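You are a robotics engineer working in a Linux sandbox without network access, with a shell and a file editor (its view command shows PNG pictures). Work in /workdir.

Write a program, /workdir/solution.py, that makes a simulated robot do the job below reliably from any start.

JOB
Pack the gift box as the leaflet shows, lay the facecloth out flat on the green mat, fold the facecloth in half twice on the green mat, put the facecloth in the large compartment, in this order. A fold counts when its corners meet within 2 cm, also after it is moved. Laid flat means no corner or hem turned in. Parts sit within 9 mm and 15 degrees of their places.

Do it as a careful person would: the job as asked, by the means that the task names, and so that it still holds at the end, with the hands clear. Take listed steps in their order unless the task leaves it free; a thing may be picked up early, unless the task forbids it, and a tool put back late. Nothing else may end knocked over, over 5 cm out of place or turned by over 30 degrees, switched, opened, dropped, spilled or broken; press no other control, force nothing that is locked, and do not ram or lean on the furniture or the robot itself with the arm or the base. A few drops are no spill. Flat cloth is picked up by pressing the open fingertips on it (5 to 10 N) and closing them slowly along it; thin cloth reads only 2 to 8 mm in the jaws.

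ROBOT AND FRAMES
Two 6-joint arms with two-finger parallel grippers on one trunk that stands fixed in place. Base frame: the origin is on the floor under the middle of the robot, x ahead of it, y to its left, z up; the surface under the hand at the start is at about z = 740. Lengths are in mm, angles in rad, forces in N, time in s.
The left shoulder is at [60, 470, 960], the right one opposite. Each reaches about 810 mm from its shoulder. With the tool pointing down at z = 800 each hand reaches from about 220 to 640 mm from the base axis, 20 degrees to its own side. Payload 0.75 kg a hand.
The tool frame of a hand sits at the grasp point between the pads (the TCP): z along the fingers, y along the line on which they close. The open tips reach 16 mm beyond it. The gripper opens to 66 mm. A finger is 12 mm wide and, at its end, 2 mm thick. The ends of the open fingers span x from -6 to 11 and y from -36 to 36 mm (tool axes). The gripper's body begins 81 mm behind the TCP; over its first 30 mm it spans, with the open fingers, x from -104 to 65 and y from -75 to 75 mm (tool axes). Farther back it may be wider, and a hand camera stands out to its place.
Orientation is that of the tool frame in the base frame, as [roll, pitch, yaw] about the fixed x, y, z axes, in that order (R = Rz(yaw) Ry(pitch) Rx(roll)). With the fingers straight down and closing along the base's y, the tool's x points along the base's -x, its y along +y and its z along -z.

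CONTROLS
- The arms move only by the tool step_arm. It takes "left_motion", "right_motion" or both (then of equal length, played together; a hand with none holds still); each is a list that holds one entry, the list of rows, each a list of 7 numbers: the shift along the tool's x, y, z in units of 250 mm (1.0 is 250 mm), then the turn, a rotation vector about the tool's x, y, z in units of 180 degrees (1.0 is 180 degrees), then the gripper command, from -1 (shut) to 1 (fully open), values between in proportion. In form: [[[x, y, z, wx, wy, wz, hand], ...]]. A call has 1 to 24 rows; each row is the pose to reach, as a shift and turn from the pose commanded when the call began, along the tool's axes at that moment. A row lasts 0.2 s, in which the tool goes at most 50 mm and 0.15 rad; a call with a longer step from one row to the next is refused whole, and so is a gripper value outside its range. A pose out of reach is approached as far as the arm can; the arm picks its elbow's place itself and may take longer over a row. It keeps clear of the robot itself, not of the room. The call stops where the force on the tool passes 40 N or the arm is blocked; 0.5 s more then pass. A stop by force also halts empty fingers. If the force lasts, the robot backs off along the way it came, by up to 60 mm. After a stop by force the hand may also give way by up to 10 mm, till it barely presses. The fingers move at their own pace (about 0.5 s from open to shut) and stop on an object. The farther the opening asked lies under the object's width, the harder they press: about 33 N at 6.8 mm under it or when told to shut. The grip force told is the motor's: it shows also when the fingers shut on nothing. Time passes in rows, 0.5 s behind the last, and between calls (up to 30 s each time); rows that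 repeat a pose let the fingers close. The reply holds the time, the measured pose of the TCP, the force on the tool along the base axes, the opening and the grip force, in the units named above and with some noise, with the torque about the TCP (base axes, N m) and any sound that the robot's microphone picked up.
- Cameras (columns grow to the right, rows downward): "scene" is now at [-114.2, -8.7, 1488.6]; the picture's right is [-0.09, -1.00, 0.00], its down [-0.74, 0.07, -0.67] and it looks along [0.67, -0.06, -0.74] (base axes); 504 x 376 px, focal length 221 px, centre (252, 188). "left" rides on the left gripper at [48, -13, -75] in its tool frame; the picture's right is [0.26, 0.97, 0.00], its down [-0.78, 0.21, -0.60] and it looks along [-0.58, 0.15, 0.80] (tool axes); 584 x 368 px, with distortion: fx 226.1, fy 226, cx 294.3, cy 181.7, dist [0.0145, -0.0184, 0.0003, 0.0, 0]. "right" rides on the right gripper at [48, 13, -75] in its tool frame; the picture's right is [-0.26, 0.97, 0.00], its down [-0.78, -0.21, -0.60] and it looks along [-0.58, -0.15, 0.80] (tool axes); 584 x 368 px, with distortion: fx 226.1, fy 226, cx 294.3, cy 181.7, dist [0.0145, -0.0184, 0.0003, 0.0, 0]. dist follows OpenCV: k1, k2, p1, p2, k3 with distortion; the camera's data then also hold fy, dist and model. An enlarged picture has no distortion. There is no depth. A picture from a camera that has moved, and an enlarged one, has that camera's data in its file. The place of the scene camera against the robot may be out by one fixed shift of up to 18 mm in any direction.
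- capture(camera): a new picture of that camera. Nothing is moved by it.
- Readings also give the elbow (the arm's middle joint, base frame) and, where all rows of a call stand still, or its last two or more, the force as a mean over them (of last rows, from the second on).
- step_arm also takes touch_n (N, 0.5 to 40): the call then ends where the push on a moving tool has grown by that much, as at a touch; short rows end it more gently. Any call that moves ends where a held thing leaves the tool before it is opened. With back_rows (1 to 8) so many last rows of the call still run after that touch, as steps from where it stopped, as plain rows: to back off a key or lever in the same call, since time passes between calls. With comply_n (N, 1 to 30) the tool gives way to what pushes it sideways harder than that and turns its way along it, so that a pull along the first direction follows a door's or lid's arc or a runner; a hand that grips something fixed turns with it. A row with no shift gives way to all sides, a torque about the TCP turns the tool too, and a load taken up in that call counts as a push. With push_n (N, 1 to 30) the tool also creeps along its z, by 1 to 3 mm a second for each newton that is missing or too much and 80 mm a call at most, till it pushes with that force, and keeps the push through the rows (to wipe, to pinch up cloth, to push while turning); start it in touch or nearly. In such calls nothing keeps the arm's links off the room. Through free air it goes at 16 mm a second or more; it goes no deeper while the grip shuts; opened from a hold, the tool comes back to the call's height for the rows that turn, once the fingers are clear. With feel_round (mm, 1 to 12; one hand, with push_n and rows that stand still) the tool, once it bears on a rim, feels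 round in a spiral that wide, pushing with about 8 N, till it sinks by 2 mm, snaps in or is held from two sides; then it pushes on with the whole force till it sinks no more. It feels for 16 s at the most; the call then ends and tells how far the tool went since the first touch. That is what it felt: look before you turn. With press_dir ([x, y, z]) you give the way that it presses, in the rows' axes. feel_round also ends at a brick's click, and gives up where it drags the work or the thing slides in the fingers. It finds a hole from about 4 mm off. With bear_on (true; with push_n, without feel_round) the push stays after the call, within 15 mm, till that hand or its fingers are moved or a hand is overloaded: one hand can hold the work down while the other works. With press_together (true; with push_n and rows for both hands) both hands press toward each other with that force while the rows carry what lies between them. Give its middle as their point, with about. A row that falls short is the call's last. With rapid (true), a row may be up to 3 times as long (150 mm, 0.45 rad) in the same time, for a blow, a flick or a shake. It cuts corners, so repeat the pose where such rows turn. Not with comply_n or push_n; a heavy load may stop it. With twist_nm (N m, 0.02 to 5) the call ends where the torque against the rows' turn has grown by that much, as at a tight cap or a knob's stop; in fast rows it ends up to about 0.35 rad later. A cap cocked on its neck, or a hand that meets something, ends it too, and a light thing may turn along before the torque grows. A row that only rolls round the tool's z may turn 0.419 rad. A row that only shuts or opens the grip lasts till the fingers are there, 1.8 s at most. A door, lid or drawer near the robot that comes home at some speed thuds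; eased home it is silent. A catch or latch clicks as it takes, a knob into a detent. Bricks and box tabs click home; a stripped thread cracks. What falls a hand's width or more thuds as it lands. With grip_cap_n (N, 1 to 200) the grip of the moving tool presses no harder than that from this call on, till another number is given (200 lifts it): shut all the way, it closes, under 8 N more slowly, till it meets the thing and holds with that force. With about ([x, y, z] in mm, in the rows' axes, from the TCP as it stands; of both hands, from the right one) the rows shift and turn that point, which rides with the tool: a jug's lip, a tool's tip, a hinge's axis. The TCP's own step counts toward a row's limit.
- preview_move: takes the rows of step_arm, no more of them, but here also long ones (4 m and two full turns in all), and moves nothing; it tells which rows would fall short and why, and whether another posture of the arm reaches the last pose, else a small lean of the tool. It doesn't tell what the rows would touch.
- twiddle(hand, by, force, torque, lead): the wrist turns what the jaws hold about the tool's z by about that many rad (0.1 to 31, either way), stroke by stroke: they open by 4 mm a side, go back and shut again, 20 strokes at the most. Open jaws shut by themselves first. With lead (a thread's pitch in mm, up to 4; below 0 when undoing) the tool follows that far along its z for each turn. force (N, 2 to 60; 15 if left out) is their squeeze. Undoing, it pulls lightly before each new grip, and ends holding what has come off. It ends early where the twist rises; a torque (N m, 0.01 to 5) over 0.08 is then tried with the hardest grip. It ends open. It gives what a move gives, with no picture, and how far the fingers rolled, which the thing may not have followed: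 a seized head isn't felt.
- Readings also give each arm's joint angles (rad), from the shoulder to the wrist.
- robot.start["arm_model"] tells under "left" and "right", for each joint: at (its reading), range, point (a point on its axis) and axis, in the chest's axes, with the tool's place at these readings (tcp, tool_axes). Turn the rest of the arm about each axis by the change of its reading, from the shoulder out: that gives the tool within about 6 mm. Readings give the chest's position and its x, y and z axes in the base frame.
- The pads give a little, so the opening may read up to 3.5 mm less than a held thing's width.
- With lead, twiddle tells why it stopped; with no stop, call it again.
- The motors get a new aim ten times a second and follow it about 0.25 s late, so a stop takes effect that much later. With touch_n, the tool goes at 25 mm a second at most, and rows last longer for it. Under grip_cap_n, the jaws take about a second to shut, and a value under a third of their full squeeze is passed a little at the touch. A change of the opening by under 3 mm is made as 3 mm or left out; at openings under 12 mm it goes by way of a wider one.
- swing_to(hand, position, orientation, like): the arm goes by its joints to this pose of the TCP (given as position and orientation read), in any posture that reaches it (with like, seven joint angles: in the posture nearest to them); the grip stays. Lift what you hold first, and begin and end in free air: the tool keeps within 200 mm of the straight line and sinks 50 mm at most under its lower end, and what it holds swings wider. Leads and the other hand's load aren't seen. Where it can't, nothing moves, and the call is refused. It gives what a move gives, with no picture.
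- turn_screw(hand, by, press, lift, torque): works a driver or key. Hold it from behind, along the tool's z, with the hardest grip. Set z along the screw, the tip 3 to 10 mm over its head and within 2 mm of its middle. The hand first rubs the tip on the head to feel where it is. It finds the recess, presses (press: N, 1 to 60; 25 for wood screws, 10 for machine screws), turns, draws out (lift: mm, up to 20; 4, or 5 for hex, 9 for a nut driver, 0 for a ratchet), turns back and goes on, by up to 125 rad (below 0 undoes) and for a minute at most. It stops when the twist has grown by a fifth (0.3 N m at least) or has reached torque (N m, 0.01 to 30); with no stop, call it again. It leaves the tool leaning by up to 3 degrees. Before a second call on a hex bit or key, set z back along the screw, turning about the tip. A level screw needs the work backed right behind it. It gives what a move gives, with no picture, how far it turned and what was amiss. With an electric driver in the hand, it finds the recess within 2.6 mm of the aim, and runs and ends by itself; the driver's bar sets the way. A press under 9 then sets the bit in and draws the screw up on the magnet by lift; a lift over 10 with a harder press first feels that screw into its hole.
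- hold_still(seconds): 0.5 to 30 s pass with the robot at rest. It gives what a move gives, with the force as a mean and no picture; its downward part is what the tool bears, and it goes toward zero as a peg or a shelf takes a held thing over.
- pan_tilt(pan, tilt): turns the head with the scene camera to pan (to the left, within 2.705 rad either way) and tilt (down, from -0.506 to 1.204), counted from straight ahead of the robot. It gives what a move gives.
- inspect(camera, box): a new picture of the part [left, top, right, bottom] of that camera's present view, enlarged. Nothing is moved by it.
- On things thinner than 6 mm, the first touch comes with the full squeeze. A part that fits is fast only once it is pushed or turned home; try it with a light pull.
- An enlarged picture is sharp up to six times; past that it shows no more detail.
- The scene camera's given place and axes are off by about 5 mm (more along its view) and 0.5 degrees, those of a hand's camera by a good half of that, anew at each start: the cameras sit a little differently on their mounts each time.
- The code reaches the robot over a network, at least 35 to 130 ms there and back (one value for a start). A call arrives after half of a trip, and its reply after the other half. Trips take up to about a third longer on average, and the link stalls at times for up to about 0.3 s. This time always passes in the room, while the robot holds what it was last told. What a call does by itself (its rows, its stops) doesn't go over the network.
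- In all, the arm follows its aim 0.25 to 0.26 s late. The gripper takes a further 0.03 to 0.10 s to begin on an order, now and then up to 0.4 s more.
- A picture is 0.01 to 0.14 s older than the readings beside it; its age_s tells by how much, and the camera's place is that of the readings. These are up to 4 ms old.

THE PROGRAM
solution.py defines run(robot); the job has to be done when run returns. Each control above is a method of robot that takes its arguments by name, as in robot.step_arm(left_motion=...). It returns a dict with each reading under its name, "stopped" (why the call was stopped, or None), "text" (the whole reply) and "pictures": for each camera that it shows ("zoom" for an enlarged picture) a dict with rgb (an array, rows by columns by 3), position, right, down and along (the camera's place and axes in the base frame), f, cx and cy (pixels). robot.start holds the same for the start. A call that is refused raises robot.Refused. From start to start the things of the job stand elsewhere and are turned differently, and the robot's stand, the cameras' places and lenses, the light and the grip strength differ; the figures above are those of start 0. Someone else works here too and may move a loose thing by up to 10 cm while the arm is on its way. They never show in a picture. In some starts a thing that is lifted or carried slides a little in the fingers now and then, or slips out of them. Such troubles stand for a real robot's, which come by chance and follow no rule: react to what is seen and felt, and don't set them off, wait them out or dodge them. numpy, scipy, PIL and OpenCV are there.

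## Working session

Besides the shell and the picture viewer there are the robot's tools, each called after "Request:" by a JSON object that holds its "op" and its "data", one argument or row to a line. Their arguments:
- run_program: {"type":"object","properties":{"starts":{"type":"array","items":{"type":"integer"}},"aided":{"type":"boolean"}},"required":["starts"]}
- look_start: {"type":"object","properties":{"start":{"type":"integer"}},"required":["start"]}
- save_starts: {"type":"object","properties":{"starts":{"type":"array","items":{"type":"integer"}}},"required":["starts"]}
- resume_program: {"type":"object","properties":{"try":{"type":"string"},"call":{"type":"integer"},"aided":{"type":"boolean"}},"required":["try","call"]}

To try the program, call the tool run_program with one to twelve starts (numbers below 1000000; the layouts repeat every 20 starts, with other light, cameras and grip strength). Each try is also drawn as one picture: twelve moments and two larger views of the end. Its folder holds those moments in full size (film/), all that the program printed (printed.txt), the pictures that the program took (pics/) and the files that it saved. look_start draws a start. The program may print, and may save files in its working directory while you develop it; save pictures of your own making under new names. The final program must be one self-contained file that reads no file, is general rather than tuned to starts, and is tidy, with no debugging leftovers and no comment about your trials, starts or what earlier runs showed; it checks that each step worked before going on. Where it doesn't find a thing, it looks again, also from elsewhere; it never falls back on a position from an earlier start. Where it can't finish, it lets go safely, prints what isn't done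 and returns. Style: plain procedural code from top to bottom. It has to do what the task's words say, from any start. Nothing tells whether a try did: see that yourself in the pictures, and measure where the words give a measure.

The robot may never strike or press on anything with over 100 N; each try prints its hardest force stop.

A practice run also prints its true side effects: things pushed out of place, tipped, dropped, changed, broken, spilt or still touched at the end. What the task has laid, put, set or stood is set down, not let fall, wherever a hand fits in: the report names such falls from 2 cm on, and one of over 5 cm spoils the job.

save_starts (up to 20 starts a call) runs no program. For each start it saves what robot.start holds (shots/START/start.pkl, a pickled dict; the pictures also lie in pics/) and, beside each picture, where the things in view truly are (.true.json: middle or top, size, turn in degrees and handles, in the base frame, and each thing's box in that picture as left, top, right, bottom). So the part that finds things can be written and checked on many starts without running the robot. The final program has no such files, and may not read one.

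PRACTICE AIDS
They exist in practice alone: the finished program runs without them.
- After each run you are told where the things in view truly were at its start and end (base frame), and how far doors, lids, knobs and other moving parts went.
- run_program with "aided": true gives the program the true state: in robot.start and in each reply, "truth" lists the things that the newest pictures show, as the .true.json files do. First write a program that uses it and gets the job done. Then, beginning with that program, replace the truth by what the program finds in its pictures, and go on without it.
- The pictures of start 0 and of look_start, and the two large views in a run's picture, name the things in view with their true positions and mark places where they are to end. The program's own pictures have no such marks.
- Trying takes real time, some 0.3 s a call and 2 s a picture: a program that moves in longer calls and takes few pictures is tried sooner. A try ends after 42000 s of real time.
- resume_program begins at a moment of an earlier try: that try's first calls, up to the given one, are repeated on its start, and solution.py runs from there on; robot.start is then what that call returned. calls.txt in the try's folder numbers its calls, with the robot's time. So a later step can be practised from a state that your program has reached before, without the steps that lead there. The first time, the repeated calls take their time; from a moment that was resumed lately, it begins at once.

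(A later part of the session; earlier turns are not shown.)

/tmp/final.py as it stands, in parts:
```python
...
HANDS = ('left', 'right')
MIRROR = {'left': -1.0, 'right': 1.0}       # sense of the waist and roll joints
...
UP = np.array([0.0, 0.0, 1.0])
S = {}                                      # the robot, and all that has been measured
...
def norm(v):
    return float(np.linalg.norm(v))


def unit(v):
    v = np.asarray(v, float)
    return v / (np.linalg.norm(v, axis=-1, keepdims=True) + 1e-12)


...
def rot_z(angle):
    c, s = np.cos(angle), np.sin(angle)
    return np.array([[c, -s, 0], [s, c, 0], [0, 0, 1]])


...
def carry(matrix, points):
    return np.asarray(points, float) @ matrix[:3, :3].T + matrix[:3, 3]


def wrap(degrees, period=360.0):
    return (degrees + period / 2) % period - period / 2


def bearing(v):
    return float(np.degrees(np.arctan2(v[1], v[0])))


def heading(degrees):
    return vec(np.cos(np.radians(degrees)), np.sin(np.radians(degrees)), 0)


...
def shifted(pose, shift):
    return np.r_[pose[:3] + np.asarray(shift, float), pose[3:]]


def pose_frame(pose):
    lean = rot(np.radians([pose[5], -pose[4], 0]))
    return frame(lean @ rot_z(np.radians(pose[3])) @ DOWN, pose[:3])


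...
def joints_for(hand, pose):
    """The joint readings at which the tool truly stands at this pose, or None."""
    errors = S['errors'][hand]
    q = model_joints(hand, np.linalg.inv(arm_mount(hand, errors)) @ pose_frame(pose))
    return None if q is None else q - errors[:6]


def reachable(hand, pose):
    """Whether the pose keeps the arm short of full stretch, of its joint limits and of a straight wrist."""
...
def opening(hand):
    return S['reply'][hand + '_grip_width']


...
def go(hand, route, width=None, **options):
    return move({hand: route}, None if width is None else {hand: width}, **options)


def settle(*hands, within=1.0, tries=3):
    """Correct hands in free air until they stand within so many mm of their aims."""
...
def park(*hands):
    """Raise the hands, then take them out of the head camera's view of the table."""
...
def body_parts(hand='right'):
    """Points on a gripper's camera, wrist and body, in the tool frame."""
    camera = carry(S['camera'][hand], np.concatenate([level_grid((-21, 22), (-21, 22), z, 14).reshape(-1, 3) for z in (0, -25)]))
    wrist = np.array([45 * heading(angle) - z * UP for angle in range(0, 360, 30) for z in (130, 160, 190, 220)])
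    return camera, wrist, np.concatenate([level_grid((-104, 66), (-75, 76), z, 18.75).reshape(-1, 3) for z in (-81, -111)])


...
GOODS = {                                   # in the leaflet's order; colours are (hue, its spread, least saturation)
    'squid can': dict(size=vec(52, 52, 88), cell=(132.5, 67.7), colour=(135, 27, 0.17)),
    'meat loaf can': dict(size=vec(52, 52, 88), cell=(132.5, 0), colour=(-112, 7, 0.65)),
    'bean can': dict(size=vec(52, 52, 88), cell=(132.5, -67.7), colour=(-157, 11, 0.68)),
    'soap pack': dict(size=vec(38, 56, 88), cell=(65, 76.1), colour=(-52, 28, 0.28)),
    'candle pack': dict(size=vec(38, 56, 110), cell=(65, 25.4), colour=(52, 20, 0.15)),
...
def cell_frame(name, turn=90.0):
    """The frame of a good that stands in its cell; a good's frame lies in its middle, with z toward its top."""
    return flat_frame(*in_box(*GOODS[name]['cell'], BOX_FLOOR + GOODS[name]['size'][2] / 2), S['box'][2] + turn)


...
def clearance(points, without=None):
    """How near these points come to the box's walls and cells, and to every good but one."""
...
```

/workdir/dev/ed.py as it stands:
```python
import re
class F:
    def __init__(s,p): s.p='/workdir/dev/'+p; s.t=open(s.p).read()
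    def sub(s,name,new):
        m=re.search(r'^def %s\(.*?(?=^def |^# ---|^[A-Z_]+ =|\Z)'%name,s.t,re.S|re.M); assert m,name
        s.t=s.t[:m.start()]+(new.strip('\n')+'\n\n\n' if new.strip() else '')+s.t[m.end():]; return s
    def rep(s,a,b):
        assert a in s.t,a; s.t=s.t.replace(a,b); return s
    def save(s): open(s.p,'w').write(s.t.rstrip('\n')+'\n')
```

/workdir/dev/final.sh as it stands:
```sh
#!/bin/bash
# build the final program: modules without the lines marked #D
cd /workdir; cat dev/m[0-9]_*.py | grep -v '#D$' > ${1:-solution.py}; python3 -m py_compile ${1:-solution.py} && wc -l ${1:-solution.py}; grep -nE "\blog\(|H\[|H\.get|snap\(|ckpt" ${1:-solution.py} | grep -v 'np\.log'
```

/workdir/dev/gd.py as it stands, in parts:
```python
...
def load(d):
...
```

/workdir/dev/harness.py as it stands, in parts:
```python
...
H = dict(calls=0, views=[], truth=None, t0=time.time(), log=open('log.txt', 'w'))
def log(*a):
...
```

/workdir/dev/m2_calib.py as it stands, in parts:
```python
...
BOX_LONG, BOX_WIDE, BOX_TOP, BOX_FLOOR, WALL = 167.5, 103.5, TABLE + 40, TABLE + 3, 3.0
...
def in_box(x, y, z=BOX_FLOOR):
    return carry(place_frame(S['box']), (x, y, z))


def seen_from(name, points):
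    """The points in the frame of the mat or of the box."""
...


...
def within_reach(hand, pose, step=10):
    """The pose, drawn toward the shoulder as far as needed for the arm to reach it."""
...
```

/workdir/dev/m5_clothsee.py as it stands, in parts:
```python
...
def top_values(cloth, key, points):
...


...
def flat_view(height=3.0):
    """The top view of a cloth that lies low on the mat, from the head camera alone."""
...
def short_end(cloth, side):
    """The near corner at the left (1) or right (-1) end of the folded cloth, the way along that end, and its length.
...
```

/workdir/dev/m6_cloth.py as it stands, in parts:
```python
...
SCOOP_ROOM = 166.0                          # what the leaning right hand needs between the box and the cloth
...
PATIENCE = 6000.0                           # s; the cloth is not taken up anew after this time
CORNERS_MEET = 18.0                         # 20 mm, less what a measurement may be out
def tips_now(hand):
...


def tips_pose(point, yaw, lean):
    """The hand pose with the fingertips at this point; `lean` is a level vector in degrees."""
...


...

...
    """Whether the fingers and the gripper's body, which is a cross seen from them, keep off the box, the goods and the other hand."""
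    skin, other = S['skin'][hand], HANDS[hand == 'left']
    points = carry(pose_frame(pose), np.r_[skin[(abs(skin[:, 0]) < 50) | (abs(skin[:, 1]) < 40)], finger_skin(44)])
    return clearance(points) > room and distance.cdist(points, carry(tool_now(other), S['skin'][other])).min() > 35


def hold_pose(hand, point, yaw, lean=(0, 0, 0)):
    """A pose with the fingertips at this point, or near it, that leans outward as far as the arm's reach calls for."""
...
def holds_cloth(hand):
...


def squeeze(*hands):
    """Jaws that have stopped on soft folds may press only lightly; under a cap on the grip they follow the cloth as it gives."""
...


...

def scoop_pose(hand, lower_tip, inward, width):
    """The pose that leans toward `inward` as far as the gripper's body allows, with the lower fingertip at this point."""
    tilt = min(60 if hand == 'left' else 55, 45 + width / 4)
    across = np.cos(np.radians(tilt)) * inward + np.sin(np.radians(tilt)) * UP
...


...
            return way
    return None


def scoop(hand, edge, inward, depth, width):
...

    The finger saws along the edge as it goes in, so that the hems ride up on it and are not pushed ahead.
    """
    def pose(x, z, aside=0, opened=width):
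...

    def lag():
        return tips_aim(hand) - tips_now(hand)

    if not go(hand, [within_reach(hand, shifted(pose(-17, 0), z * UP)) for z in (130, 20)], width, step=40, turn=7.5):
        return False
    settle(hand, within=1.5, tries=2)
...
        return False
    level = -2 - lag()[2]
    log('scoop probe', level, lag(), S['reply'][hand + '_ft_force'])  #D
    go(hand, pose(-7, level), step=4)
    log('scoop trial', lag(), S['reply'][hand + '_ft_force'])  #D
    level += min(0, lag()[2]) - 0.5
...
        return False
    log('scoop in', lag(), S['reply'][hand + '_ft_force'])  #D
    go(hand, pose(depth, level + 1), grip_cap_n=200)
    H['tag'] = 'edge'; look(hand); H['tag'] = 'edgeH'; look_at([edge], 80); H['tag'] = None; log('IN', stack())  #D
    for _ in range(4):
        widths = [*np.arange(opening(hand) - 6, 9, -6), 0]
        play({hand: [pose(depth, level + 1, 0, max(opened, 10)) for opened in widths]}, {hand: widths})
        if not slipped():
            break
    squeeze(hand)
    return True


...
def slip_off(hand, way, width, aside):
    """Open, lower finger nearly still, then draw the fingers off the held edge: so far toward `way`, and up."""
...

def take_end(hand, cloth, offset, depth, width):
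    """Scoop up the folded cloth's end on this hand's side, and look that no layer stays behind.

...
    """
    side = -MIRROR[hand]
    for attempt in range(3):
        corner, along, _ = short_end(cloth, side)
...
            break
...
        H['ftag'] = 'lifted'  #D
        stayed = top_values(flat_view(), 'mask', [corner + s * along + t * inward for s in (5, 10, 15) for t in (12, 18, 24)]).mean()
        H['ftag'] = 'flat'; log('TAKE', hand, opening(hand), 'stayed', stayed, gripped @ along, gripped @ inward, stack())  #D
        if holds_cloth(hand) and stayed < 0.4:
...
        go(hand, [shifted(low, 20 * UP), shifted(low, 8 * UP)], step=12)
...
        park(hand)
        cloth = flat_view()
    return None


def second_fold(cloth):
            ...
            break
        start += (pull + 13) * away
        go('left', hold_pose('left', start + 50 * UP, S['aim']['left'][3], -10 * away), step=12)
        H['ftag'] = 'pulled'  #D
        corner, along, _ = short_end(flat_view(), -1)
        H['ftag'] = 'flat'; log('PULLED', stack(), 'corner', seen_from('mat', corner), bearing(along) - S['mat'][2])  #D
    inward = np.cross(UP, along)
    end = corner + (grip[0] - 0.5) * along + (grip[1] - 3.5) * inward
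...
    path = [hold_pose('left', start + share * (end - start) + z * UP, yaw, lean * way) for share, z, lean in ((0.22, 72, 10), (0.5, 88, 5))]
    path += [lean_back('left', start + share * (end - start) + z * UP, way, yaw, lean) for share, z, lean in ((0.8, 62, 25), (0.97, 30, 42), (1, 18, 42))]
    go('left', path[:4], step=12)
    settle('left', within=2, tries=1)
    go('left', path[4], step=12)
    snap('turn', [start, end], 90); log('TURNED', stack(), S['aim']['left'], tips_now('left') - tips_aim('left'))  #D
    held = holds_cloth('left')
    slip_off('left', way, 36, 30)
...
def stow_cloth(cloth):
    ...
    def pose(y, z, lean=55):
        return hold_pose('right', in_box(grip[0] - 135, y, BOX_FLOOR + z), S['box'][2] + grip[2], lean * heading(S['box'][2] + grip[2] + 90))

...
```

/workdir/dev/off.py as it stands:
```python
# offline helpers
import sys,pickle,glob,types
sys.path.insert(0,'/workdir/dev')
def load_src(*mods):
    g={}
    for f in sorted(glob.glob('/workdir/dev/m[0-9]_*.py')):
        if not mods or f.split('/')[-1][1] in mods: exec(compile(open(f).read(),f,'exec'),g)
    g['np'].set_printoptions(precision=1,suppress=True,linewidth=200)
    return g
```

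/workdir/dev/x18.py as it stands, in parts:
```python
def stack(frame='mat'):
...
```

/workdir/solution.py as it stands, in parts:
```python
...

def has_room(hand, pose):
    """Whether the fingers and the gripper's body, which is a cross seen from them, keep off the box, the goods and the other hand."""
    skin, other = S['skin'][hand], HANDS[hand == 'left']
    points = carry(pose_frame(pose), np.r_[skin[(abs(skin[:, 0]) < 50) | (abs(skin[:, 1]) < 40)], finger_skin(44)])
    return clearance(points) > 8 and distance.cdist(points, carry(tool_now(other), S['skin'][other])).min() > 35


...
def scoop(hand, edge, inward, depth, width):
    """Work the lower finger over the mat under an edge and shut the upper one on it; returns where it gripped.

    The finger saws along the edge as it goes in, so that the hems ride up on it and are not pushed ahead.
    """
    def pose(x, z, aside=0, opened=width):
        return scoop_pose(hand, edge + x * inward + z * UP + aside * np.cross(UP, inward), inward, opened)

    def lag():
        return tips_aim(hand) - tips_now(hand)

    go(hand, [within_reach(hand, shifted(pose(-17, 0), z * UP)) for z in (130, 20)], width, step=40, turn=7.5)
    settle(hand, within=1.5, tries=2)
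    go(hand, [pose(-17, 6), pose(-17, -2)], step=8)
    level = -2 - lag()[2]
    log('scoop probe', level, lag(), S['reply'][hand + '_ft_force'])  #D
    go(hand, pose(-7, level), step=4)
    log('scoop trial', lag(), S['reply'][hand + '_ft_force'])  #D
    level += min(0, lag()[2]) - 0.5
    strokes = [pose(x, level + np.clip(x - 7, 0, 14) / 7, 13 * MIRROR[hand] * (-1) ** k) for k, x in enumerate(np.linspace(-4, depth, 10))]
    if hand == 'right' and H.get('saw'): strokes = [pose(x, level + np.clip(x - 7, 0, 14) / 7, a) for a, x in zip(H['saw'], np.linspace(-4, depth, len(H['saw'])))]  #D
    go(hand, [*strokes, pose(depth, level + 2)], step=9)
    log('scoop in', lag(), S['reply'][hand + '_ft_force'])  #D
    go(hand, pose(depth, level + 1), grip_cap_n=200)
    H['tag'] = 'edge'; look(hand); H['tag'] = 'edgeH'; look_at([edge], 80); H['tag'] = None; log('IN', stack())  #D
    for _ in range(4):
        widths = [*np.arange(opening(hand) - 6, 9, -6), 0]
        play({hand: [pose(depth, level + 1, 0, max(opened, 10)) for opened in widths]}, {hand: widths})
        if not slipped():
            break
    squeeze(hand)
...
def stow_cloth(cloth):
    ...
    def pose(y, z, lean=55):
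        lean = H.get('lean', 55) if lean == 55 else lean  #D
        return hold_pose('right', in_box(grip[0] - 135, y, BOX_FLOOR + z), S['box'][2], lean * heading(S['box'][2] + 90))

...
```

View /workdir/v/a.png

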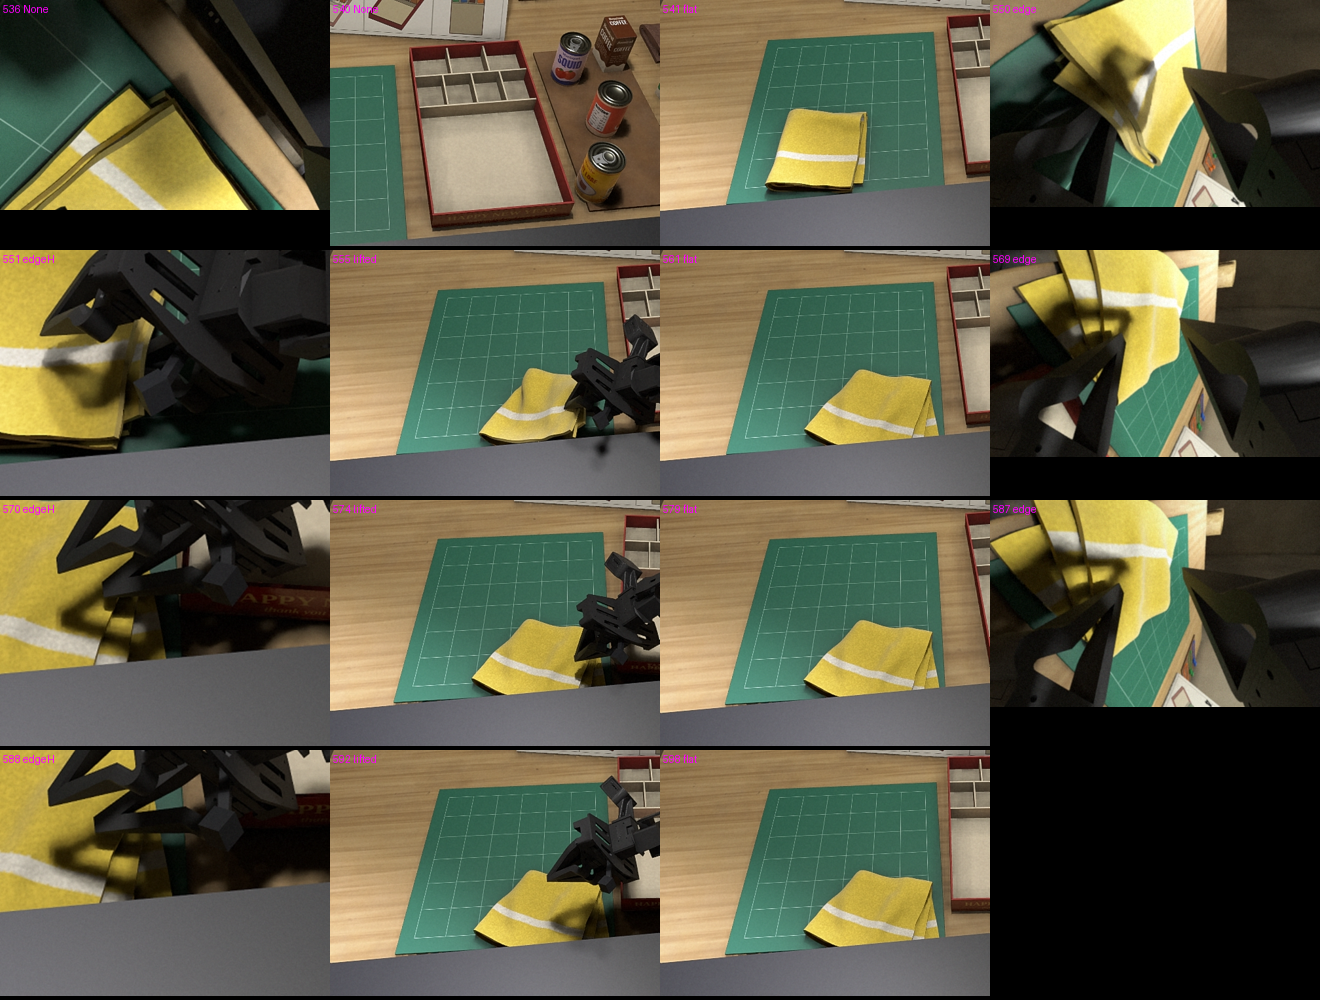

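```bash
cd /workdir/dev; cat > /tmp/e.py <<'E'
from ed import F
f=F('m6_cloth.py')
f.rep('def has_room(hand, pose):','def has_room(hand, pose, room=8):')
f.rep('return clearance(points) > 8 and','return clearance(points) > room and')
f.rep('''PATIENCE = 6000.0''','''SAWING = {'left': [-13, 13] * 5, 'right': [0, -26, 0, -26, 0, -24, 0, -22, 0]}     # a scoop's strokes along the hem
PATIENCE = 6000.0''')
f.sub('scoop_pose','''def scoop_pose(hand, lower_tip, inward, width):
    """The pose that leans toward `inward` as far as the gripper's body allows, with the lower fingertip at this point."""
    tilt = min(60 if hand == 'left' else 55, 45 + width / 4)
    across = np.cos(np.radians(tilt)) * inward + np.sin(np.radians(tilt)) * UP
    return tips_pose(lower_tip + (width / 2 + 2) * across, wrap(bearing(inward) + 90, 180), tilt * inward)


def scoop_way(hand, edge, inward, depth, width):
    """The direction nearest to `inward` in which the hand has the room and the reach to scoop at this edge, or None."""
    for short, turn in itertools.product((0, 5, 10), (0, -3, 3, -6, 6, 9)):
        way = rot_z(np.radians(turn)) @ inward
        stages = ((-17, 0, width), (depth - short, 0, width), (depth - short, 0, 10), (depth - short + 22, 70, 10))
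        poses = [scoop_pose(hand, edge + x * way + z * UP, way, opened) for x, z, opened in stages]
        if all(reachable(hand, pose) for pose in poses) and has_room(hand, poses[0], 3):
            return way
    return None
''')
f.rep('''    """Work the lower finger over the mat under an edge and shut the upper one on it; returns where it gripped.
''','''    """Work the lower finger over the mat under an edge and shut the upper one on it; False if the hand met something.
''')
f.rep('''        return scoop_pose(hand, edge + x * inward + z * UP + aside * np.cross(UP, inward), inward, opened)
''','''        return within_reach(hand, scoop_pose(hand, edge + x * inward + z * UP + aside * np.cross(UP, inward), inward, opened), 2)
''')
f.rep('''    go(hand, [within_reach(hand, shifted(pose(-17, 0), z * UP)) for z in (130, 20)], width, step=40, turn=7.5)
    settle(hand, within=1.5, tries=2)
    go(hand, [pose(-17, 6), pose(-17, -2)], step=8)
    level = -2 - lag()[2]
''','''    if not go(hand, [raised_pose(hand, pose(-17, 0), z) for z in (130, 20)], width, step=40, turn=7.5):
        return False
    settle(hand, within=1.5, tries=2)
    if not go(hand, [pose(-17, 6), pose(-17, -2)], step=8) or lag()[2] < -10:
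        return False
    level = -2 - lag()[2]
'''.replace('raised_pose(hand, pose(-17, 0), z)','within_reach(hand, shifted(pose(-17, 0), z * UP))'))
f.rep('''    strokes = [pose(x, level + np.clip(x - 7, 0, 14) / 7, 13 * MIRROR[hand] * (-1) ** k) for k, x in enumerate(np.linspace(-4, depth, 10))]
    if hand == 'right' and H.get('saw'): strokes = [pose(x, level + np.clip(x - 7, 0, 14) / 7, a) for a, x in zip(H['saw'], np.linspace(-4, depth, len(H['saw'])))]  #D
    go(hand, [*strokes, pose(depth, level + 2)], step=9)
''','''    strokes = [pose(x, level + np.clip(x - 7, 0, 14) / 7, aside) for x, aside in zip(np.linspace(-4, depth, len(SAWING[hand])), SAWING[hand])]
    if not go(hand, [*strokes, pose(depth, level + 2)], step=9):
        return False
''')
f.rep('''    squeeze(hand)
    return tips_now(hand)
''','''    squeeze(hand)
    return True
''')
f.sub('take_end','''def take_end(hand, cloth, offset, depth, width):
    """Scoop up the folded cloth's end on this hand's side, and look that no layer stays behind.

    Returns how far the grip lies from the near corner, along that end and inward, and how far the hand is turned from it; or None.
    """
    side = -MIRROR[hand]
    for attempt in range(3):
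        corner, along, _ = short_end(cloth, side)
        edge, inward = corner + (offset - 7 * attempt) * along, side * np.cross(along, UP)
        way = scoop_way(hand, edge, inward, depth, width)
        log('ROOM', hand, seen_from('box', corner)[1] - BOX_WIDE, bearing(along) - S['box'][2], way is not None and bearing(way) - bearing(inward))  #D
        if way is None or not scoop(hand, edge, way, depth, width):
            break
        gripped, low = tips_now(hand) - corner, S['aim'][hand]
        go(hand, [within_reach(hand, shifted(low, x * way + z * UP), 2) for x, z in ((2, 20), (22, 70))], step=12)
        H['ftag'] = 'lifted'  #D
        stayed = top_values(flat_view(), 'mask', [corner + s * along + t * inward for s in (5, 10, 15) for t in (12, 18, 24)]).mean()
        H['ftag'] = 'flat'; log('TAKE', hand, opening(hand), 'stayed', stayed, gripped @ along, gripped @ inward, stack())  #D
        if holds_cloth(hand) and stayed < 0.4:
            return gripped @ along, gripped @ inward, bearing(way) - bearing(inward)
        go(hand, [shifted(low, 20 * UP), shifted(low, 8 * UP)], step=12)
        slip_off(hand, -way, width, depth + 10)
        park(hand)
        cloth = flat_view()
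    return None
''')
f.rep("way, yaw = unit(end - start), bearing(along)","way, yaw = unit(end - start), bearing(along) + grip[2]")
f.rep("BOX_FLOOR + z), S['box'][2], lean * heading(S['box'][2] + 90))","BOX_FLOOR + z), S['box'][2] + grip[2], lean * heading(S['box'][2] + grip[2] + 90))")
f.rep("        lean = H.get('lean', 55) if lean == 55 else lean  #D\n","")
f.save()
E
PYTHONPATH=. python3 /tmp/e.py; cat > t48.py <<'E'
from off import *
globals().update(load_src())
np.set_printoptions(precision=0,suppress=True)
for d in [d for r in sys.argv[1].split(',') for d in sorted(glob.glob(f'/workdir/runs/{r}_start*'))]:
    D=pickle.load(open(d+'/data.pkl','rb')); S.update(D['S']); S['skin']={h:np.concatenate(body_parts(h)) for h in HANDS}
    for tag,hand,side,args in (('fold1','left',1,(51,26,60)),('fold2','right',-1,(53,34,50))):
      f2=[v['call'] for v in D['views'] if v['tag']==tag]
      for t in D['tops'] or []:
        if t['call'] in f2 and (is_packet if side<0 else is_strip)(t['cloth']):
            v=[v for v in D['views'] if v['call']==t['call']][0]; S['mat'],S['box']=v['mat'],v['box']
            S['goods']={n:cell_frame(n) for n in GOODS}
            corner,along,_=short_end(t['cloth'],side); inward=side*np.cross(along,UP)
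            way=scoop_way(hand,corner+args[0]*along,inward,*args[1:])
            turn=None if way is None else round(bearing(way)-bearing(inward))
            if side<0:
                ps=[hold_pose('right',in_box(53-135,y,BOX_FLOOR+z),S['box'][2]+(turn or 0),l*heading(S['box'][2]+90+(turn or 0))) for y,z,l in ((60,180,55),(60,135,55),(54,105,55),(24,75,55),(-16,48,55),(-23,27,40),(-27,14,22))]
                print(d.split('start')[1],'R',turn,'clear',[round(clearance(carry(pose_frame(p),S['skin']['right']))) for p in ps[-3:]],'lean',[round(norm(p[4:])) for p in ps],'q4 %.2f'%min(joints_for('right',p)[4] for p in ps))
            elif turn!=0: print(d.split('start')[1],'L',turn)
E
python3 t48.py 055; grep -h " box \[" ../runs/055_start17/log.txt; grep -h -B3 "passed its" ../runs/055_start5/log.txt | cut -c1-170
```

```text
1 R 0 clear [15, 15, 15] lean [55, 55, 55, 55, 55, 40, 22] q4 0.49
1 R 0 clear [15, 15, 15] lean [55, 55, 55, 55, 55, 40, 22] q4 0.49
10 R 0 clear [15, 15, 15] lean [55, 55, 55, 55, 55, 40, 22] q4 0.54
10 R 0 clear [15, 15, 15] lean [55, 55, 55, 55, 55, 40, 22] q4 0.54
12 R 0 clear [15, 15, 15] lean [55, 55, 55, 55, 55, 40, 22] q4 0.52
12 R 0 clear [15, 15, 15] lean [55, 55, 55, 55, 55, 40, 22] q4 0.52
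12 R 0 clear [15, 15, 15] lean [55, 55, 55, 55, 55, 40, 22] q4 0.52
13 R 0 clear [15, 15, 15] lean [55, 55, 55, 55, 55, 40, 22] q4 0.66
13 R 0 clear [15, 15, 15] lean [55, 55, 55, 55, 55, 40, 22] q4 0.66
14 R 0 clear [15, 15, 15] lean [55, 55, 55, 55, 55, 40, 22] q4 0.55
14 R 0 clear [15, 15, 15] lean [55, 55, 55, 55, 55, 40, 22] q4 0.55
17 R 0 clear [15, 15, 15] lean [55, 55, 55, 55, 55, 40, 22] q4 0.60
18 R -6 clear [26, 22, 20] lean [55, 55, 55, 55, 55, 40, 22] q4 0.47
18 R 0 clear [15, 15, 15] lean [55, 55, 55, 55, 55, 40, 22] q4 0.53
19 R 0 clear [15, 15, 15] lean [55, 55, 55, 55, 55, 40, 22] q4 0.51
19 R 0 clear [15, 15, 15] lean [55, 55, 55, 55, 55, 40, 22] q4 0.51
3 R 0 clear [15, 15, 15] lean [55, 55, 55, 55, 55, 40, 22] q4 0.60
4 R 0 clear [15, 15, 15] lean [55, 55, 55, 55, 55, 40, 22] q4 0.49
4 R 0 clear [15, 15, 15] lean [55, 55, 55, 55, 55, 40, 22] q4 0.49
5 R 0 clear [15, 15, 15] lean [55, 55, 55, 55, 55, 40, 22] q4 0.53
9 R 0 clear [15, 15, 15] lean [55, 55, 55, 55, 55, 40, 22] q4 0.47
9 R 6 clear [6, 8, 8] lean [55, 55, 55, 55, 55, 40, 22] q4 0.52
[217 361s 1591r] box [-0.2  0.  -0. ] 187 209
[253 421s 1811r] box [-0.2  0.  -0. ] 187 209
[413 668s 3242r] cloth tent [[525, 384, 980], [480, 125, 890], [486, 89, 925], [516, 355, 984]] sides [278, 51, 274, 31] 0.18
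[414 672s 3265r] lay_tent -> True {'left': (3.7, 16.5, [21, 260, 284, 16]), 'right': (4.3, 19.8, [313, 89, 65, 282])}
[423 683s 3325r] survey area 0.17 [([308, 349], 6.7, 25), ([386, 294], 9.2, 24), ([370, 375], 14.8, 28), ([363, 187], 22.2, 51), ([333, 141], 24.5, 92)]
[426 689s 3367r] STOP step_arm stopped in row 6 (left hand): the force on the tool passed its limit at 46 N (the readings are from after the stop); the commanded pose is 
```

```bash
cd /workdir; python3 - <<'E'
import pickle,glob,numpy as np
for d in sorted(glob.glob('runs/05[015]_start*')):
    D=pickle.load(open(d+'/data.pkl','rb')); last={}
    for v in D['views']:
        for n in ('gift box','green mat'):
            t=v['truth'].get(n)
            if t is None or v['call']<40: continue
            c=np.array(t['centre'])
            if n in last and np.linalg.norm(c-last[n][0])>2.0: print(d[5:],n,'calls',last[n][1],v['call'],np.round(c-last[n][0],1),v['tag'])
            last[n]=(c,v['call'])
E
```

```text
055_start17 gift box calls 450 453 [-0. -6.  0.] held
055_start9 gift box calls 561 569 [-3. 15.  1.] edge
055_start9 green mat calls 561 569 [1. 3. 0.] edge
055_start9 gift box calls 570 574 [-8. -7.  0.] lifted
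055_start9 gift box calls 574 579 [ 18.1 -42.    0. ] flat
055_start9 gift box calls 579 587 [12.9 41.   0. ] edge
055_start9 gift box calls 588 592 [2. 8. 0.] lifted
```

```bash
cd /workdir; awk -F'[][]' '{split($2,a," "); if (a[1]>=425) print}' runs/055_start17/log.txt | sed 's/\(\.[0-9]\)[0-9]*/\1/g; s/, /,/g' | cut -c1-200 | head -24; rm -f v/a.png; python3 - <<'E'
import pickle,sys,numpy as np
from PIL import Image, ImageDraw
D=pickle.load(open('runs/055_start17/data.pkl','rb'))
vs=[v for v in D['views'] if 440<=v['call']<=458 and v['view']['name']=='scene'][:6]
W=Image.new('RGB',(430*3,320*2))
for k,v in enumerate(vs):
    i=Image.fromarray(v['view']['rgb']); s=min(430/i.width,320/i.height); i=i.resize((int(i.width*s),int(i.height*s))); ImageDraw.Draw(i).text((3,3),f"{v['call']} {v['tag']}",fill=(255,0,255)); W.paste(i,(430*(k%3),320*(k//3)))
    print(v['call'],np.round(v['tools']['right'][:3,3]),np.round(v['tools']['right'][:3,2],2))
W.save('v/a.png')
E
```

```text
[431 708s 3117r] survey area 0.4 [([308,247],3.1,14),([543,133],5.2,15),([377,317],8.4,24),([538,168],9.0,18),([414,18],16.9,0)]
[436 717s 3175r] pinch 3 [(4.2,15.3,22.9,3.6)]
[438 719s 3188r] pinch -> True {'left': (3.7,15.0,[266,185,17,207]),'right': (2.9,15.4,[18,243,261,211])}
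[448 731s 3250r] stretch 407.0 383.8
[450 734s 3266r] cloth sheet [[643,-80,1038],[659,133,890],[648,338,1042],[648,130,851]] sides [260,255,282,281] 0.1
[453 741s 3299r] mat [0.1 0.  0. ] 316 342
[453 741s 3299r] cloth held [[376,-77,773],[521,138,752],[363,343,753],[531,131,751]] sides [261,259,270,261] 0.4
[453 741s 3299r] held area 0.4 hems [376.4  27.7 364.8  41.3] bulge 137 mid [-87.4   4.2] flat False open 0.4
[453 741s 3299r] LAY 0 [270. 258.] short [127. 127.]
[453 741s 3299r] lay_square ->  {'left': (3.3,13.8,[400,243,21,255]),'right': (3.1,16.3,[20,249,406,250])}
[458 754s 3347r] mat [ 0.2 -0.1  0. ] 361 387
[458 754s 3347r] cloth flat [[333,-60,758],[521,138,752],[352,343,747],[531,131,751]] sides [274,266,277,276] 0.4
[458 754s 3347r] flat area 0.5 hems [402.9  28.2 296.9 196.7] bulge 68 mid [-99.2   6.7] flat False open 0.4
[458 754s 3347r] Traceback (most recent call last):
[458 754s 3347r] end
450 [ 635.  -69. 1050.] [ 0.61  0.42 -0.67]
453 [374. -63. 775.] [-0.  0. -1.]
457 [ 226. -601. 1084.] [ 0.   -0.01 -1.  ]
458 [ 226. -601. 1084.] [ 0.   -0.01 -1.  ]
```

View /workdir/v/a.png

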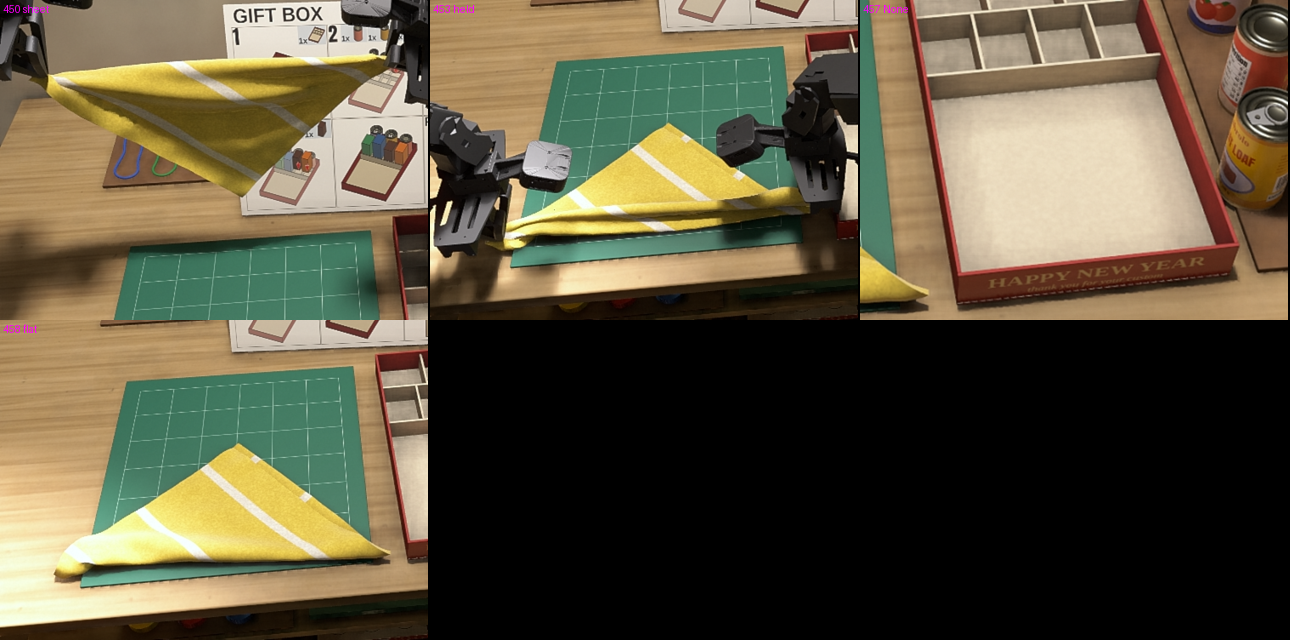

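```bash
cd /workdir; cat dev/m3_goodsee.py
```

```text
# ---------------------------------------------------------------- seeing the goods

GOODS = {                                   # in the leaflet's order; colours are (hue, its spread, least saturation)
    'squid can': dict(size=vec(52, 52, 88), cell=(132.5, 67.7), colour=(135, 27, 0.17)),
    'meat loaf can': dict(size=vec(52, 52, 88), cell=(132.5, 0), colour=(-112, 7, 0.65)),
    'bean can': dict(size=vec(52, 52, 88), cell=(132.5, -67.7), colour=(-157, 11, 0.68)),
    'soap pack': dict(size=vec(38, 56, 88), cell=(65, 76.1), colour=(-52, 28, 0.28)),
    'candle pack': dict(size=vec(38, 56, 110), cell=(65, 25.4), colour=(52, 20, 0.15)),
    'coffee pack': dict(size=vec(38, 56, 90), cell=(65, -25.4), colour=(-143, 8, 0.5)),
    'biscuit pack': dict(size=vec(38, 56, 100), cell=(65, -76.1), colour=(-126, 9, 0.7))}
FINDING_ORDER = ('candle pack', 'soap pack', 'biscuit pack', 'meat loaf can', 'squid can', 'bean can', 'coffee pack')   # plainest colours first
WHITE = vec(-0.55, 0.15)                    # its tint, counted from the mat's
GROUND = TABLE + 3                          # goods stand on the table or on a board 6 mm thick
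SEEN = 0.5                                  # the least score of a good that counts as found
END_FOR_END = np.diag([1.0, -1, -1, 1])
DICE = np.random.default_rng(0)


def is_can(name):
    return name.endswith(' can')


def cell_frame(name, turn=90.0):
    """The frame of a good that stands in its cell; a good's frame lies in its middle, with z toward its top."""
    return flat_frame(*in_box(*GOODS[name]['cell'], BOX_FLOOR + GOODS[name]['size'][2] / 2), S['box'][2] + turn)


def distance_to_block(local, half):
    beyond = abs(local) - half
    return np.linalg.norm(np.maximum(beyond, 0), axis=-1) + np.minimum(beyond.max(axis=-1), 0)


def distance_to_good(name, place, points):
    """How far the points lie outside a good at this place; negative inside it."""
    local, half = (points - place[:3, 3]) @ place[:3, :3], GOODS[name]['size'] / 2
    if is_can(name):
        local, half = np.stack([np.hypot(local[..., 0], local[..., 1]), local[..., 2]], axis=-1), half[1:]
    return distance_to_block(local, half)


def good_corners(name, place):
    """Points that span a good at this place."""
    rim = [heading(angle)[:2] / 2 for angle in range(0, 360, 30)] if is_can(name) else list(itertools.product((-0.5, 0.5), repeat=2))
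    return carry(place, vec(*[(x, y, z) for x, y in rim for z in (-0.5, 0.5)]) * GOODS[name]['size'])


def good_edges(name, distance):
    """A good's edges as rows of (point, direction, normal of one face, of the other); a can is seen from along its x."""
    half, axes, rows = GOODS[name]['size'] / 2, np.eye(3), []
    if is_can(name):
        graze = np.degrees(np.arccos(half[0] / max(distance, half[0])))
        rows += [(half[0] * heading(angle) + end * half[2] * UP, heading(angle + 90), heading(angle), end * UP)
                 for angle in range(0, 360, 12) for end in (-1, 1)]
        rows += [(half[0] * heading(side * graze) + z * UP, UP, axes[0], axes[0]) for side in (-1, 1) for z in np.linspace(-38, 38, 13)]
    else:
        for k, u, v in itertools.product(range(3), (-1, 1), (-1, 1)):
            first, second = u * axes[k - 1], v * axes[k - 2]
            rows += [((first + second) * half + s * axes[k], axes[k], first, second)
                     for s in np.linspace(4 - half[k], half[k] - 4, int(half[k] / 3.3))]
    return np.array(rows).transpose(1, 0, 2)


def edge_field(view, sigma):
    """The picture's edges at an even contrast, as cosine and sine of twice their angle, spread over sigma pixels."""
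    if ('edges', sigma) not in view:
        down, across = np.gradient(blur(view['rgb'], 0.8), axis=(0, 1))
        xx, yy, xy = (product.sum(axis=2) for product in (across * across, down * down, across * down))
        field = np.dstack([yy - xx, -2 * xy]) / (blur(xx + yy, 2.5) + 4)[..., None]
        view['edges', sigma] = blur(field, sigma) * np.hypot(sigma, 0.8) / 2.6
    return view['edges', sigma]


def label_colour(view, name):
    """From 0 to 1: how well each pixel has the colour of this good's label."""
    if name not in view:
        hue, spread, least = GOODS[name]['colour']
        a, b = np.moveaxis(tint(view) - WHITE, 2, 0)
        view[name] = np.exp(-(wrap(np.degrees(np.arctan2(b, a)) - hue) / spread) ** 2 / 2) * np.clip((np.hypot(a, b) - least) / 0.16 + 0.5, 0, 1)
    return view[name]


def screens(view, name):
    """For each pixel, how far off (on the level) the hand or another good hides this one."""
    eye, nearest = view['frame'][:3, 3], np.where(clear_of_fingers(view, 4), 9999.0, 0.0)
    for other, place in S['goods'].items():
        if other != name:
            hidden = hull_mask(view, good_corners(other, place), 1)
            nearest[hidden] = np.minimum(nearest[hidden], norm((place[:3, 3] - eye)[:2]))
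    for part in view.get('hand', ()):
        nearest[hull_mask(view, part, 2)] = 0
    return nearest


def in_sight(view, screen, places, points):
    """Pixels of these points of goods at the places, and whether nothing else hides them."""
    pixels, away = project(view, points), np.linalg.norm((places[:, :3, 3] - view['frame'][:3, 3])[:, None, :2], axis=-1)
    local = seen_from('box', points)
    sunk = (abs(local[..., 0] - 98) < 70) & (abs(local[..., 1]) < BOX_WIDE) & (local[..., 2] < BOX_TOP - 4)
    return pixels, in_picture(view, pixels) & (sample(screen, pixels) > away) & ~sunk


def spread_out(places, points):
    return points @ places[:, :3, :3].transpose(0, 2, 1) + places[:, None, :3, 3]


def edge_score(name, places, views, hiding, sigma):
    """For each of many places: how well the good's visible edges would lie on edges of the views (about 0 to 1)."""
    total, count, places = 0, 0, places.copy()
    for view, screen in zip(views, hiding):
        aside = np.cross(places[:, :3, 2], view['frame'][:3, 3] - places[:, :3, 3])
        if is_can(name):
            places[:, :3, 1] = unit(aside)
            places[:, :3, 0] = np.cross(places[:, :3, 1], places[:, :3, 2])
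        points, directions, first, second = good_edges(name, np.linalg.norm(aside, axis=1).mean())
        gaze = gaze_lines(view, places, points)
        pixels, seen = in_sight(view, screen, places, spread_out(places, points))
        seen &= np.maximum((gaze * first).sum(axis=-1), (gaze * second).sum(axis=-1)) > 0
        x, y = np.moveaxis(unit(project(view, spread_out(places, points + directions)) - pixels), 2, 0)
        field = sample(edge_field(view, sigma), pixels)
        total, count = total + ((field[..., 0] * (x * x - y * y) + field[..., 1] * 2 * x * y) * seen).sum(axis=1), count + seen.sum(axis=1)
    return total / (count + 15)


def good_faces(name):
    """Points on a good, the normals there, and whether the label's colour is expected: not on a can's ends or a pack's foot."""
    if is_can(name):
        rows = [(heading(angle) / 2 + z * UP, heading(angle), 1) for angle in range(0, 360, 30) for z in (-0.3, -0.1, 0.1, 0.3)]
        rows += [(heading(angle) / 4 + end * UP / 2, end * UP, -1) for angle in range(0, 360, 60) for end in (-1, 1)]
    else:
        rows = [(heading(angle) / 2 + s * heading(angle + 90) + z * UP, heading(angle), 1 if z > -0.4 else -1)
                for angle in range(0, 360, 90) for s in (-0.35, 0, 0.35) for z in (-0.44, -0.2, 0, 0.2, 0.42)]
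        rows += [(heading(angle) / 3 + UP / 2, UP, 1) for angle in range(0, 360, 45)]
    points, normals, signs = map(np.array, zip(*rows))
    return points * GOODS[name]['size'], normals, signs


def gaze_lines(view, places, points):
    """From these points of goods at the places to the camera, in the goods' own axes."""
    return np.einsum('nij,ni->nj', places[:, :3, :3], view['frame'][:3, 3] - places[:, :3, 3])[:, None] - points


def colour_score(name, places, views, hiding):
    """For each of many places: how much of the good's label would show its colour (about 0 to 1)."""
    points, normals, signs = good_faces(name)
    total = count = 0
    for view, screen in zip(views, hiding):
        pixels, seen = in_sight(view, screen, places, spread_out(places, points))
        seen = seen * np.clip((unit(gaze_lines(view, places, points)) * normals).sum(axis=-1) * 2, 0, 1)
        total, count = total + (sample(label_colour(view, name), pixels) * seen) @ signs, count + seen @ (signs > 0)
    return total / (count + 3)


def fit_good(name, place, views, doubt, axes=np.eye(3)):
    """The place near this one at which the good's edges fit the views best, and that fit's score.

    `doubt` tells how far it may be shifted along, and turned about, each of the axes.
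    """
    def places(changes):
        result = np.tile(place, (len(changes), 1, 1))
        result[:, :3, :3] = Rotation.from_rotvec(changes[:, 3:] * doubt[3:] @ axes.T).as_matrix() @ place[:3, :3]
        result[:, :3, 3] += changes[:, :3] * doubt[:3] @ axes.T
        return result

    hiding, best, scatter = [screens(view, name) for view in views], np.zeros(6), np.eye(6)
    for sigma in (4, 4, 2.5, 2.5, 2.5, 1.5, 1.5, 1.5, 0.8, 0.8, 0.8, 0.8):
        changes = DICE.multivariate_normal(best, scatter, 300)
        scores = edge_score(name, places(changes), views, hiding, sigma) - 0.006 * (changes ** 2).sum(axis=1)
        elite = changes[np.argsort(-scores)[:25]]
        scatter = np.cov(elite.T) * 1.3 + np.outer(elite.mean(axis=0) - best, elite.mean(axis=0) - best) + 1e-4 * np.eye(6)
        best = elite.mean(axis=0)
    return places(best[None])[0], float(edge_score(name, places(best[None]), views, hiding, 1.5)[0])


def grounded(name, place):
    """The place, raised or lowered until the good's lowest point touches the ground."""
    return frame(place[:3, :3], place[:3, 3] + (GROUND - good_corners(name, place)[:, 2].min()) * UP)


def squared(name, place):
    """The nearest place at which the good stands or lies level."""
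    axes = place[:3, :3].copy()
    if is_can(name) and abs(axes[2, 2]) < 0.7:
        axes[:, 1] = unit(np.cross(UP, axes[:, 2]))
        axes[:, 0] = np.cross(axes[:, 1], axes[:, 2])
    steepest = axes[:, abs(axes[2]).argmax()]
    return frame(rot(np.cross(steepest * np.sign(steepest[2]), UP)) @ axes, place[:3, 3])


def fit_resting(name, place, views):
    """Like fit_good, for a good that rests on the ground, most likely level; only several cameras can tell its height."""
    height_doubt = 3 * (len({view['name'] for view in views}) > 1)
    free, free_score = fit_good(name, grounded(name, place), views, np.r_[6, 6, height_doubt, np.radians([3, 3, 10])])
    level, score = fit_good(name, grounded(name, squared(name, free)), views, np.r_[4, 4, height_doubt, 0, 0, np.radians(4)])
    return (level, score) if score > free_score - 0.1 else (free, free_score)


def resting_places(name, spots, lying):
    """The good at each of these spots on the table, in every turn: upright, or lying on a side."""
    size = GOODS[name]['size']
    ways = [(np.eye(3), size[2], (0,) if is_can(name) else range(0, 180, 15))]
    if lying:
        ways = [(rot_y(np.pi / 2) @ rot_z(np.pi / 2 * k), size[k], range(0, 360, 15)) for k in range(1 if is_can(name) else 2)]
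    turns = np.array([frame(rot_z(np.radians(yaw)) @ turn, (GROUND + height / 2) * UP) for turn, height, yaws in ways for yaw in yaws])
    places = np.repeat(turns[None], len(spots), axis=0)
    places[..., :2, 3] = spots[:, None, :2]
    return places.reshape(-1, 4, 4)


def resting_score(name, places, edges, views):
    """How well edges and colours together speak for the good at these places; upright ones are likelier."""
    return edges + 0.8 * colour_score(name, places, views, [screens(view, name) for view in views]) - 0.15 * (places[:, 2, 2] < 0.5)


def find_good(name, views, spots):
    """Search the spots for a good, by its colour and then by its edges: (place, score)."""
    hiding, found = [screens(view, name) for view in views], []
    for other, place in S['goods'].items():
        spots = spots[distance_to_good(other, place, spots + 20 * UP) > 14] if other != name else spots
    for lying in (False, True):
        hints = sum(sample(blur(label_colour(view, name), 7), project(view, spots + (30 if lying else 45) * UP)) for view in views)
        places = resting_places(name, spots[np.argsort(-hints)[:220 if lying else 500]], lying)
        colours = colour_score(name, places, views, hiding)
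        chosen = np.argsort(-colours)[:2500]
        places, scores = places[chosen], 0.8 * colours[chosen] + edge_score(name, places[chosen], views, hiding, 4)
        for _ in range(2):
            rough = places[scores.argmax()]
            scores[(np.linalg.norm(places[:, :3, 3] - rough[:3, 3], axis=1) < 12) & (abs(places[:, :3, 1] @ rough[:3, 1]) > 0.9)] = -1
            place, edges = fit_resting(name, rough, views)
            ends = np.array([place, place @ END_FOR_END][:1 + lying])
            found += zip(resting_score(name, ends, edges, views), ends)
    return max(found, key=lambda option: option[0])[::-1]


def goods_region():
    """The corners of the space beside the box in which the goods are looked for."""
    return np.array([in_box(x, y, z) for x in (-190, 190) for y in (-115, -480) for z in (TABLE, TABLE + 110)])


def table_spots(x_range, y_range):
    return carry(place_frame(S['box']), level_grid(x_range, y_range, TABLE, 5).reshape(-1, 3))


def sort_cans(names, views):
    """Cans are alike in shape: give these their names by the colours of all of them together."""
    places = [S['goods'][name] for name in names]
    hiding = [[screens(view, name) for view in views] for name in names]
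    scores = [[colour_score(name, place[None], views, hidden)[0] for place, hidden in zip(places, hiding)] for name in names]
    order = max(itertools.permutations(range(len(names))), key=lambda order: sum(row[k] for row, k in zip(scores, order)))
    S['goods'].update({name: places[k] for name, k in zip(names, order)})


def other_views():
    """Pictures of the goods and the box from the right hand, for what the head camera does not find."""
    views = []
    for eye, target, yaw in (((-170, -470), (0, -290), 40), ((-230, -190), (20, -290), -20), ((-170, -200), (20, 0), 45)):
        pose = camera_pose('right', in_box(*eye, TABLE + 360), in_box(*target, TABLE + 40), yaw, 24)
        go('right', within_reach('right', pose), 66, step=40, turn=7.5, rest=2)
        views.append(look('right'))
    park('right')
    return views


def survey_goods(wanted, thorough):
    """With the arms out of the way, bring the places of the box and the loose goods up to date; True if the wanted one is seen."""
    park('right')
    views = S['overview'] = [look_at_box(), look_at(goods_region(), 0)]
    if not follow('box', views[0]):
        raise RuntimeError('the gift box was not found again')
    S['goods'].update({name: cell_frame(name) for name in S['packed']})
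    if thorough:
        views = views + other_views()
    loose, before = [name for name in FINDING_ORDER if name not in S['packed']], dict(S['goods'])
    scores = dict.fromkeys(loose, 0.0)
    for wide in (False, False, True):
        for name in loose:
            if name in S['goods']:
                S['goods'][name], edges = fit_resting(name, S['goods'][name], views)
                scores[name] = resting_score(name, S['goods'][name][None], edges, views)[0]
                log(' fit', name, round(scores[name], 2), gap_text(name, S['goods'][name]))  #D
                if scores[name] < SEEN:
                    del S['goods'][name]
        doubtful = [name for name in loose if scores[name] < (SEEN if wide else 0.7 if is_can(name) else 0.9)]
        if wide and doubtful and not thorough:
            views = views + other_views()
        for name in doubtful:
            place, score = find_good(name, views, table_spots((-200, 260), (-560, 180)) if wide else table_spots((-200, 200), (-500, -120)))
            log(' find', name, round(score, 2), gap_text(name, place))  #D
            if score > max(SEEN, scores[name] + 0.05):
                toppled = is_can(name) and name in before and abs(place[2, 2]) < 0.5 < before[name][2, 2]
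                backward = toppled and (place - before[name])[:3, 3] @ place[:3, 2] < 0      # it falls with its top away
                S['goods'][name], scores[name] = place @ END_FOR_END if backward else place, score
        sort_cans([name for name in doubtful if is_can(name) and name in S['goods']], views)
        if not doubtful:
            break
    return wanted in S['goods']


def stands_in_cell(name, views):
    """Whether the views show the good upright on the floor of its cell."""
    cell = cell_frame(name)
    place, score = fit_good(name, cell, views, np.r_[3, 3, 2, np.radians([1.5, 1.5, 3])])
    log(' placed', name, round(score, 2), gap_text(name, place), 'cell', gap_text(name, cell))  #D
    return score > 0.27 and norm(place[:3, 3] - cell[:3, 3]) < 9 and np.trace(place[:3, :3].T @ cell[:3, :3]) > 1 + 2 * np.cos(np.radians(14))
```

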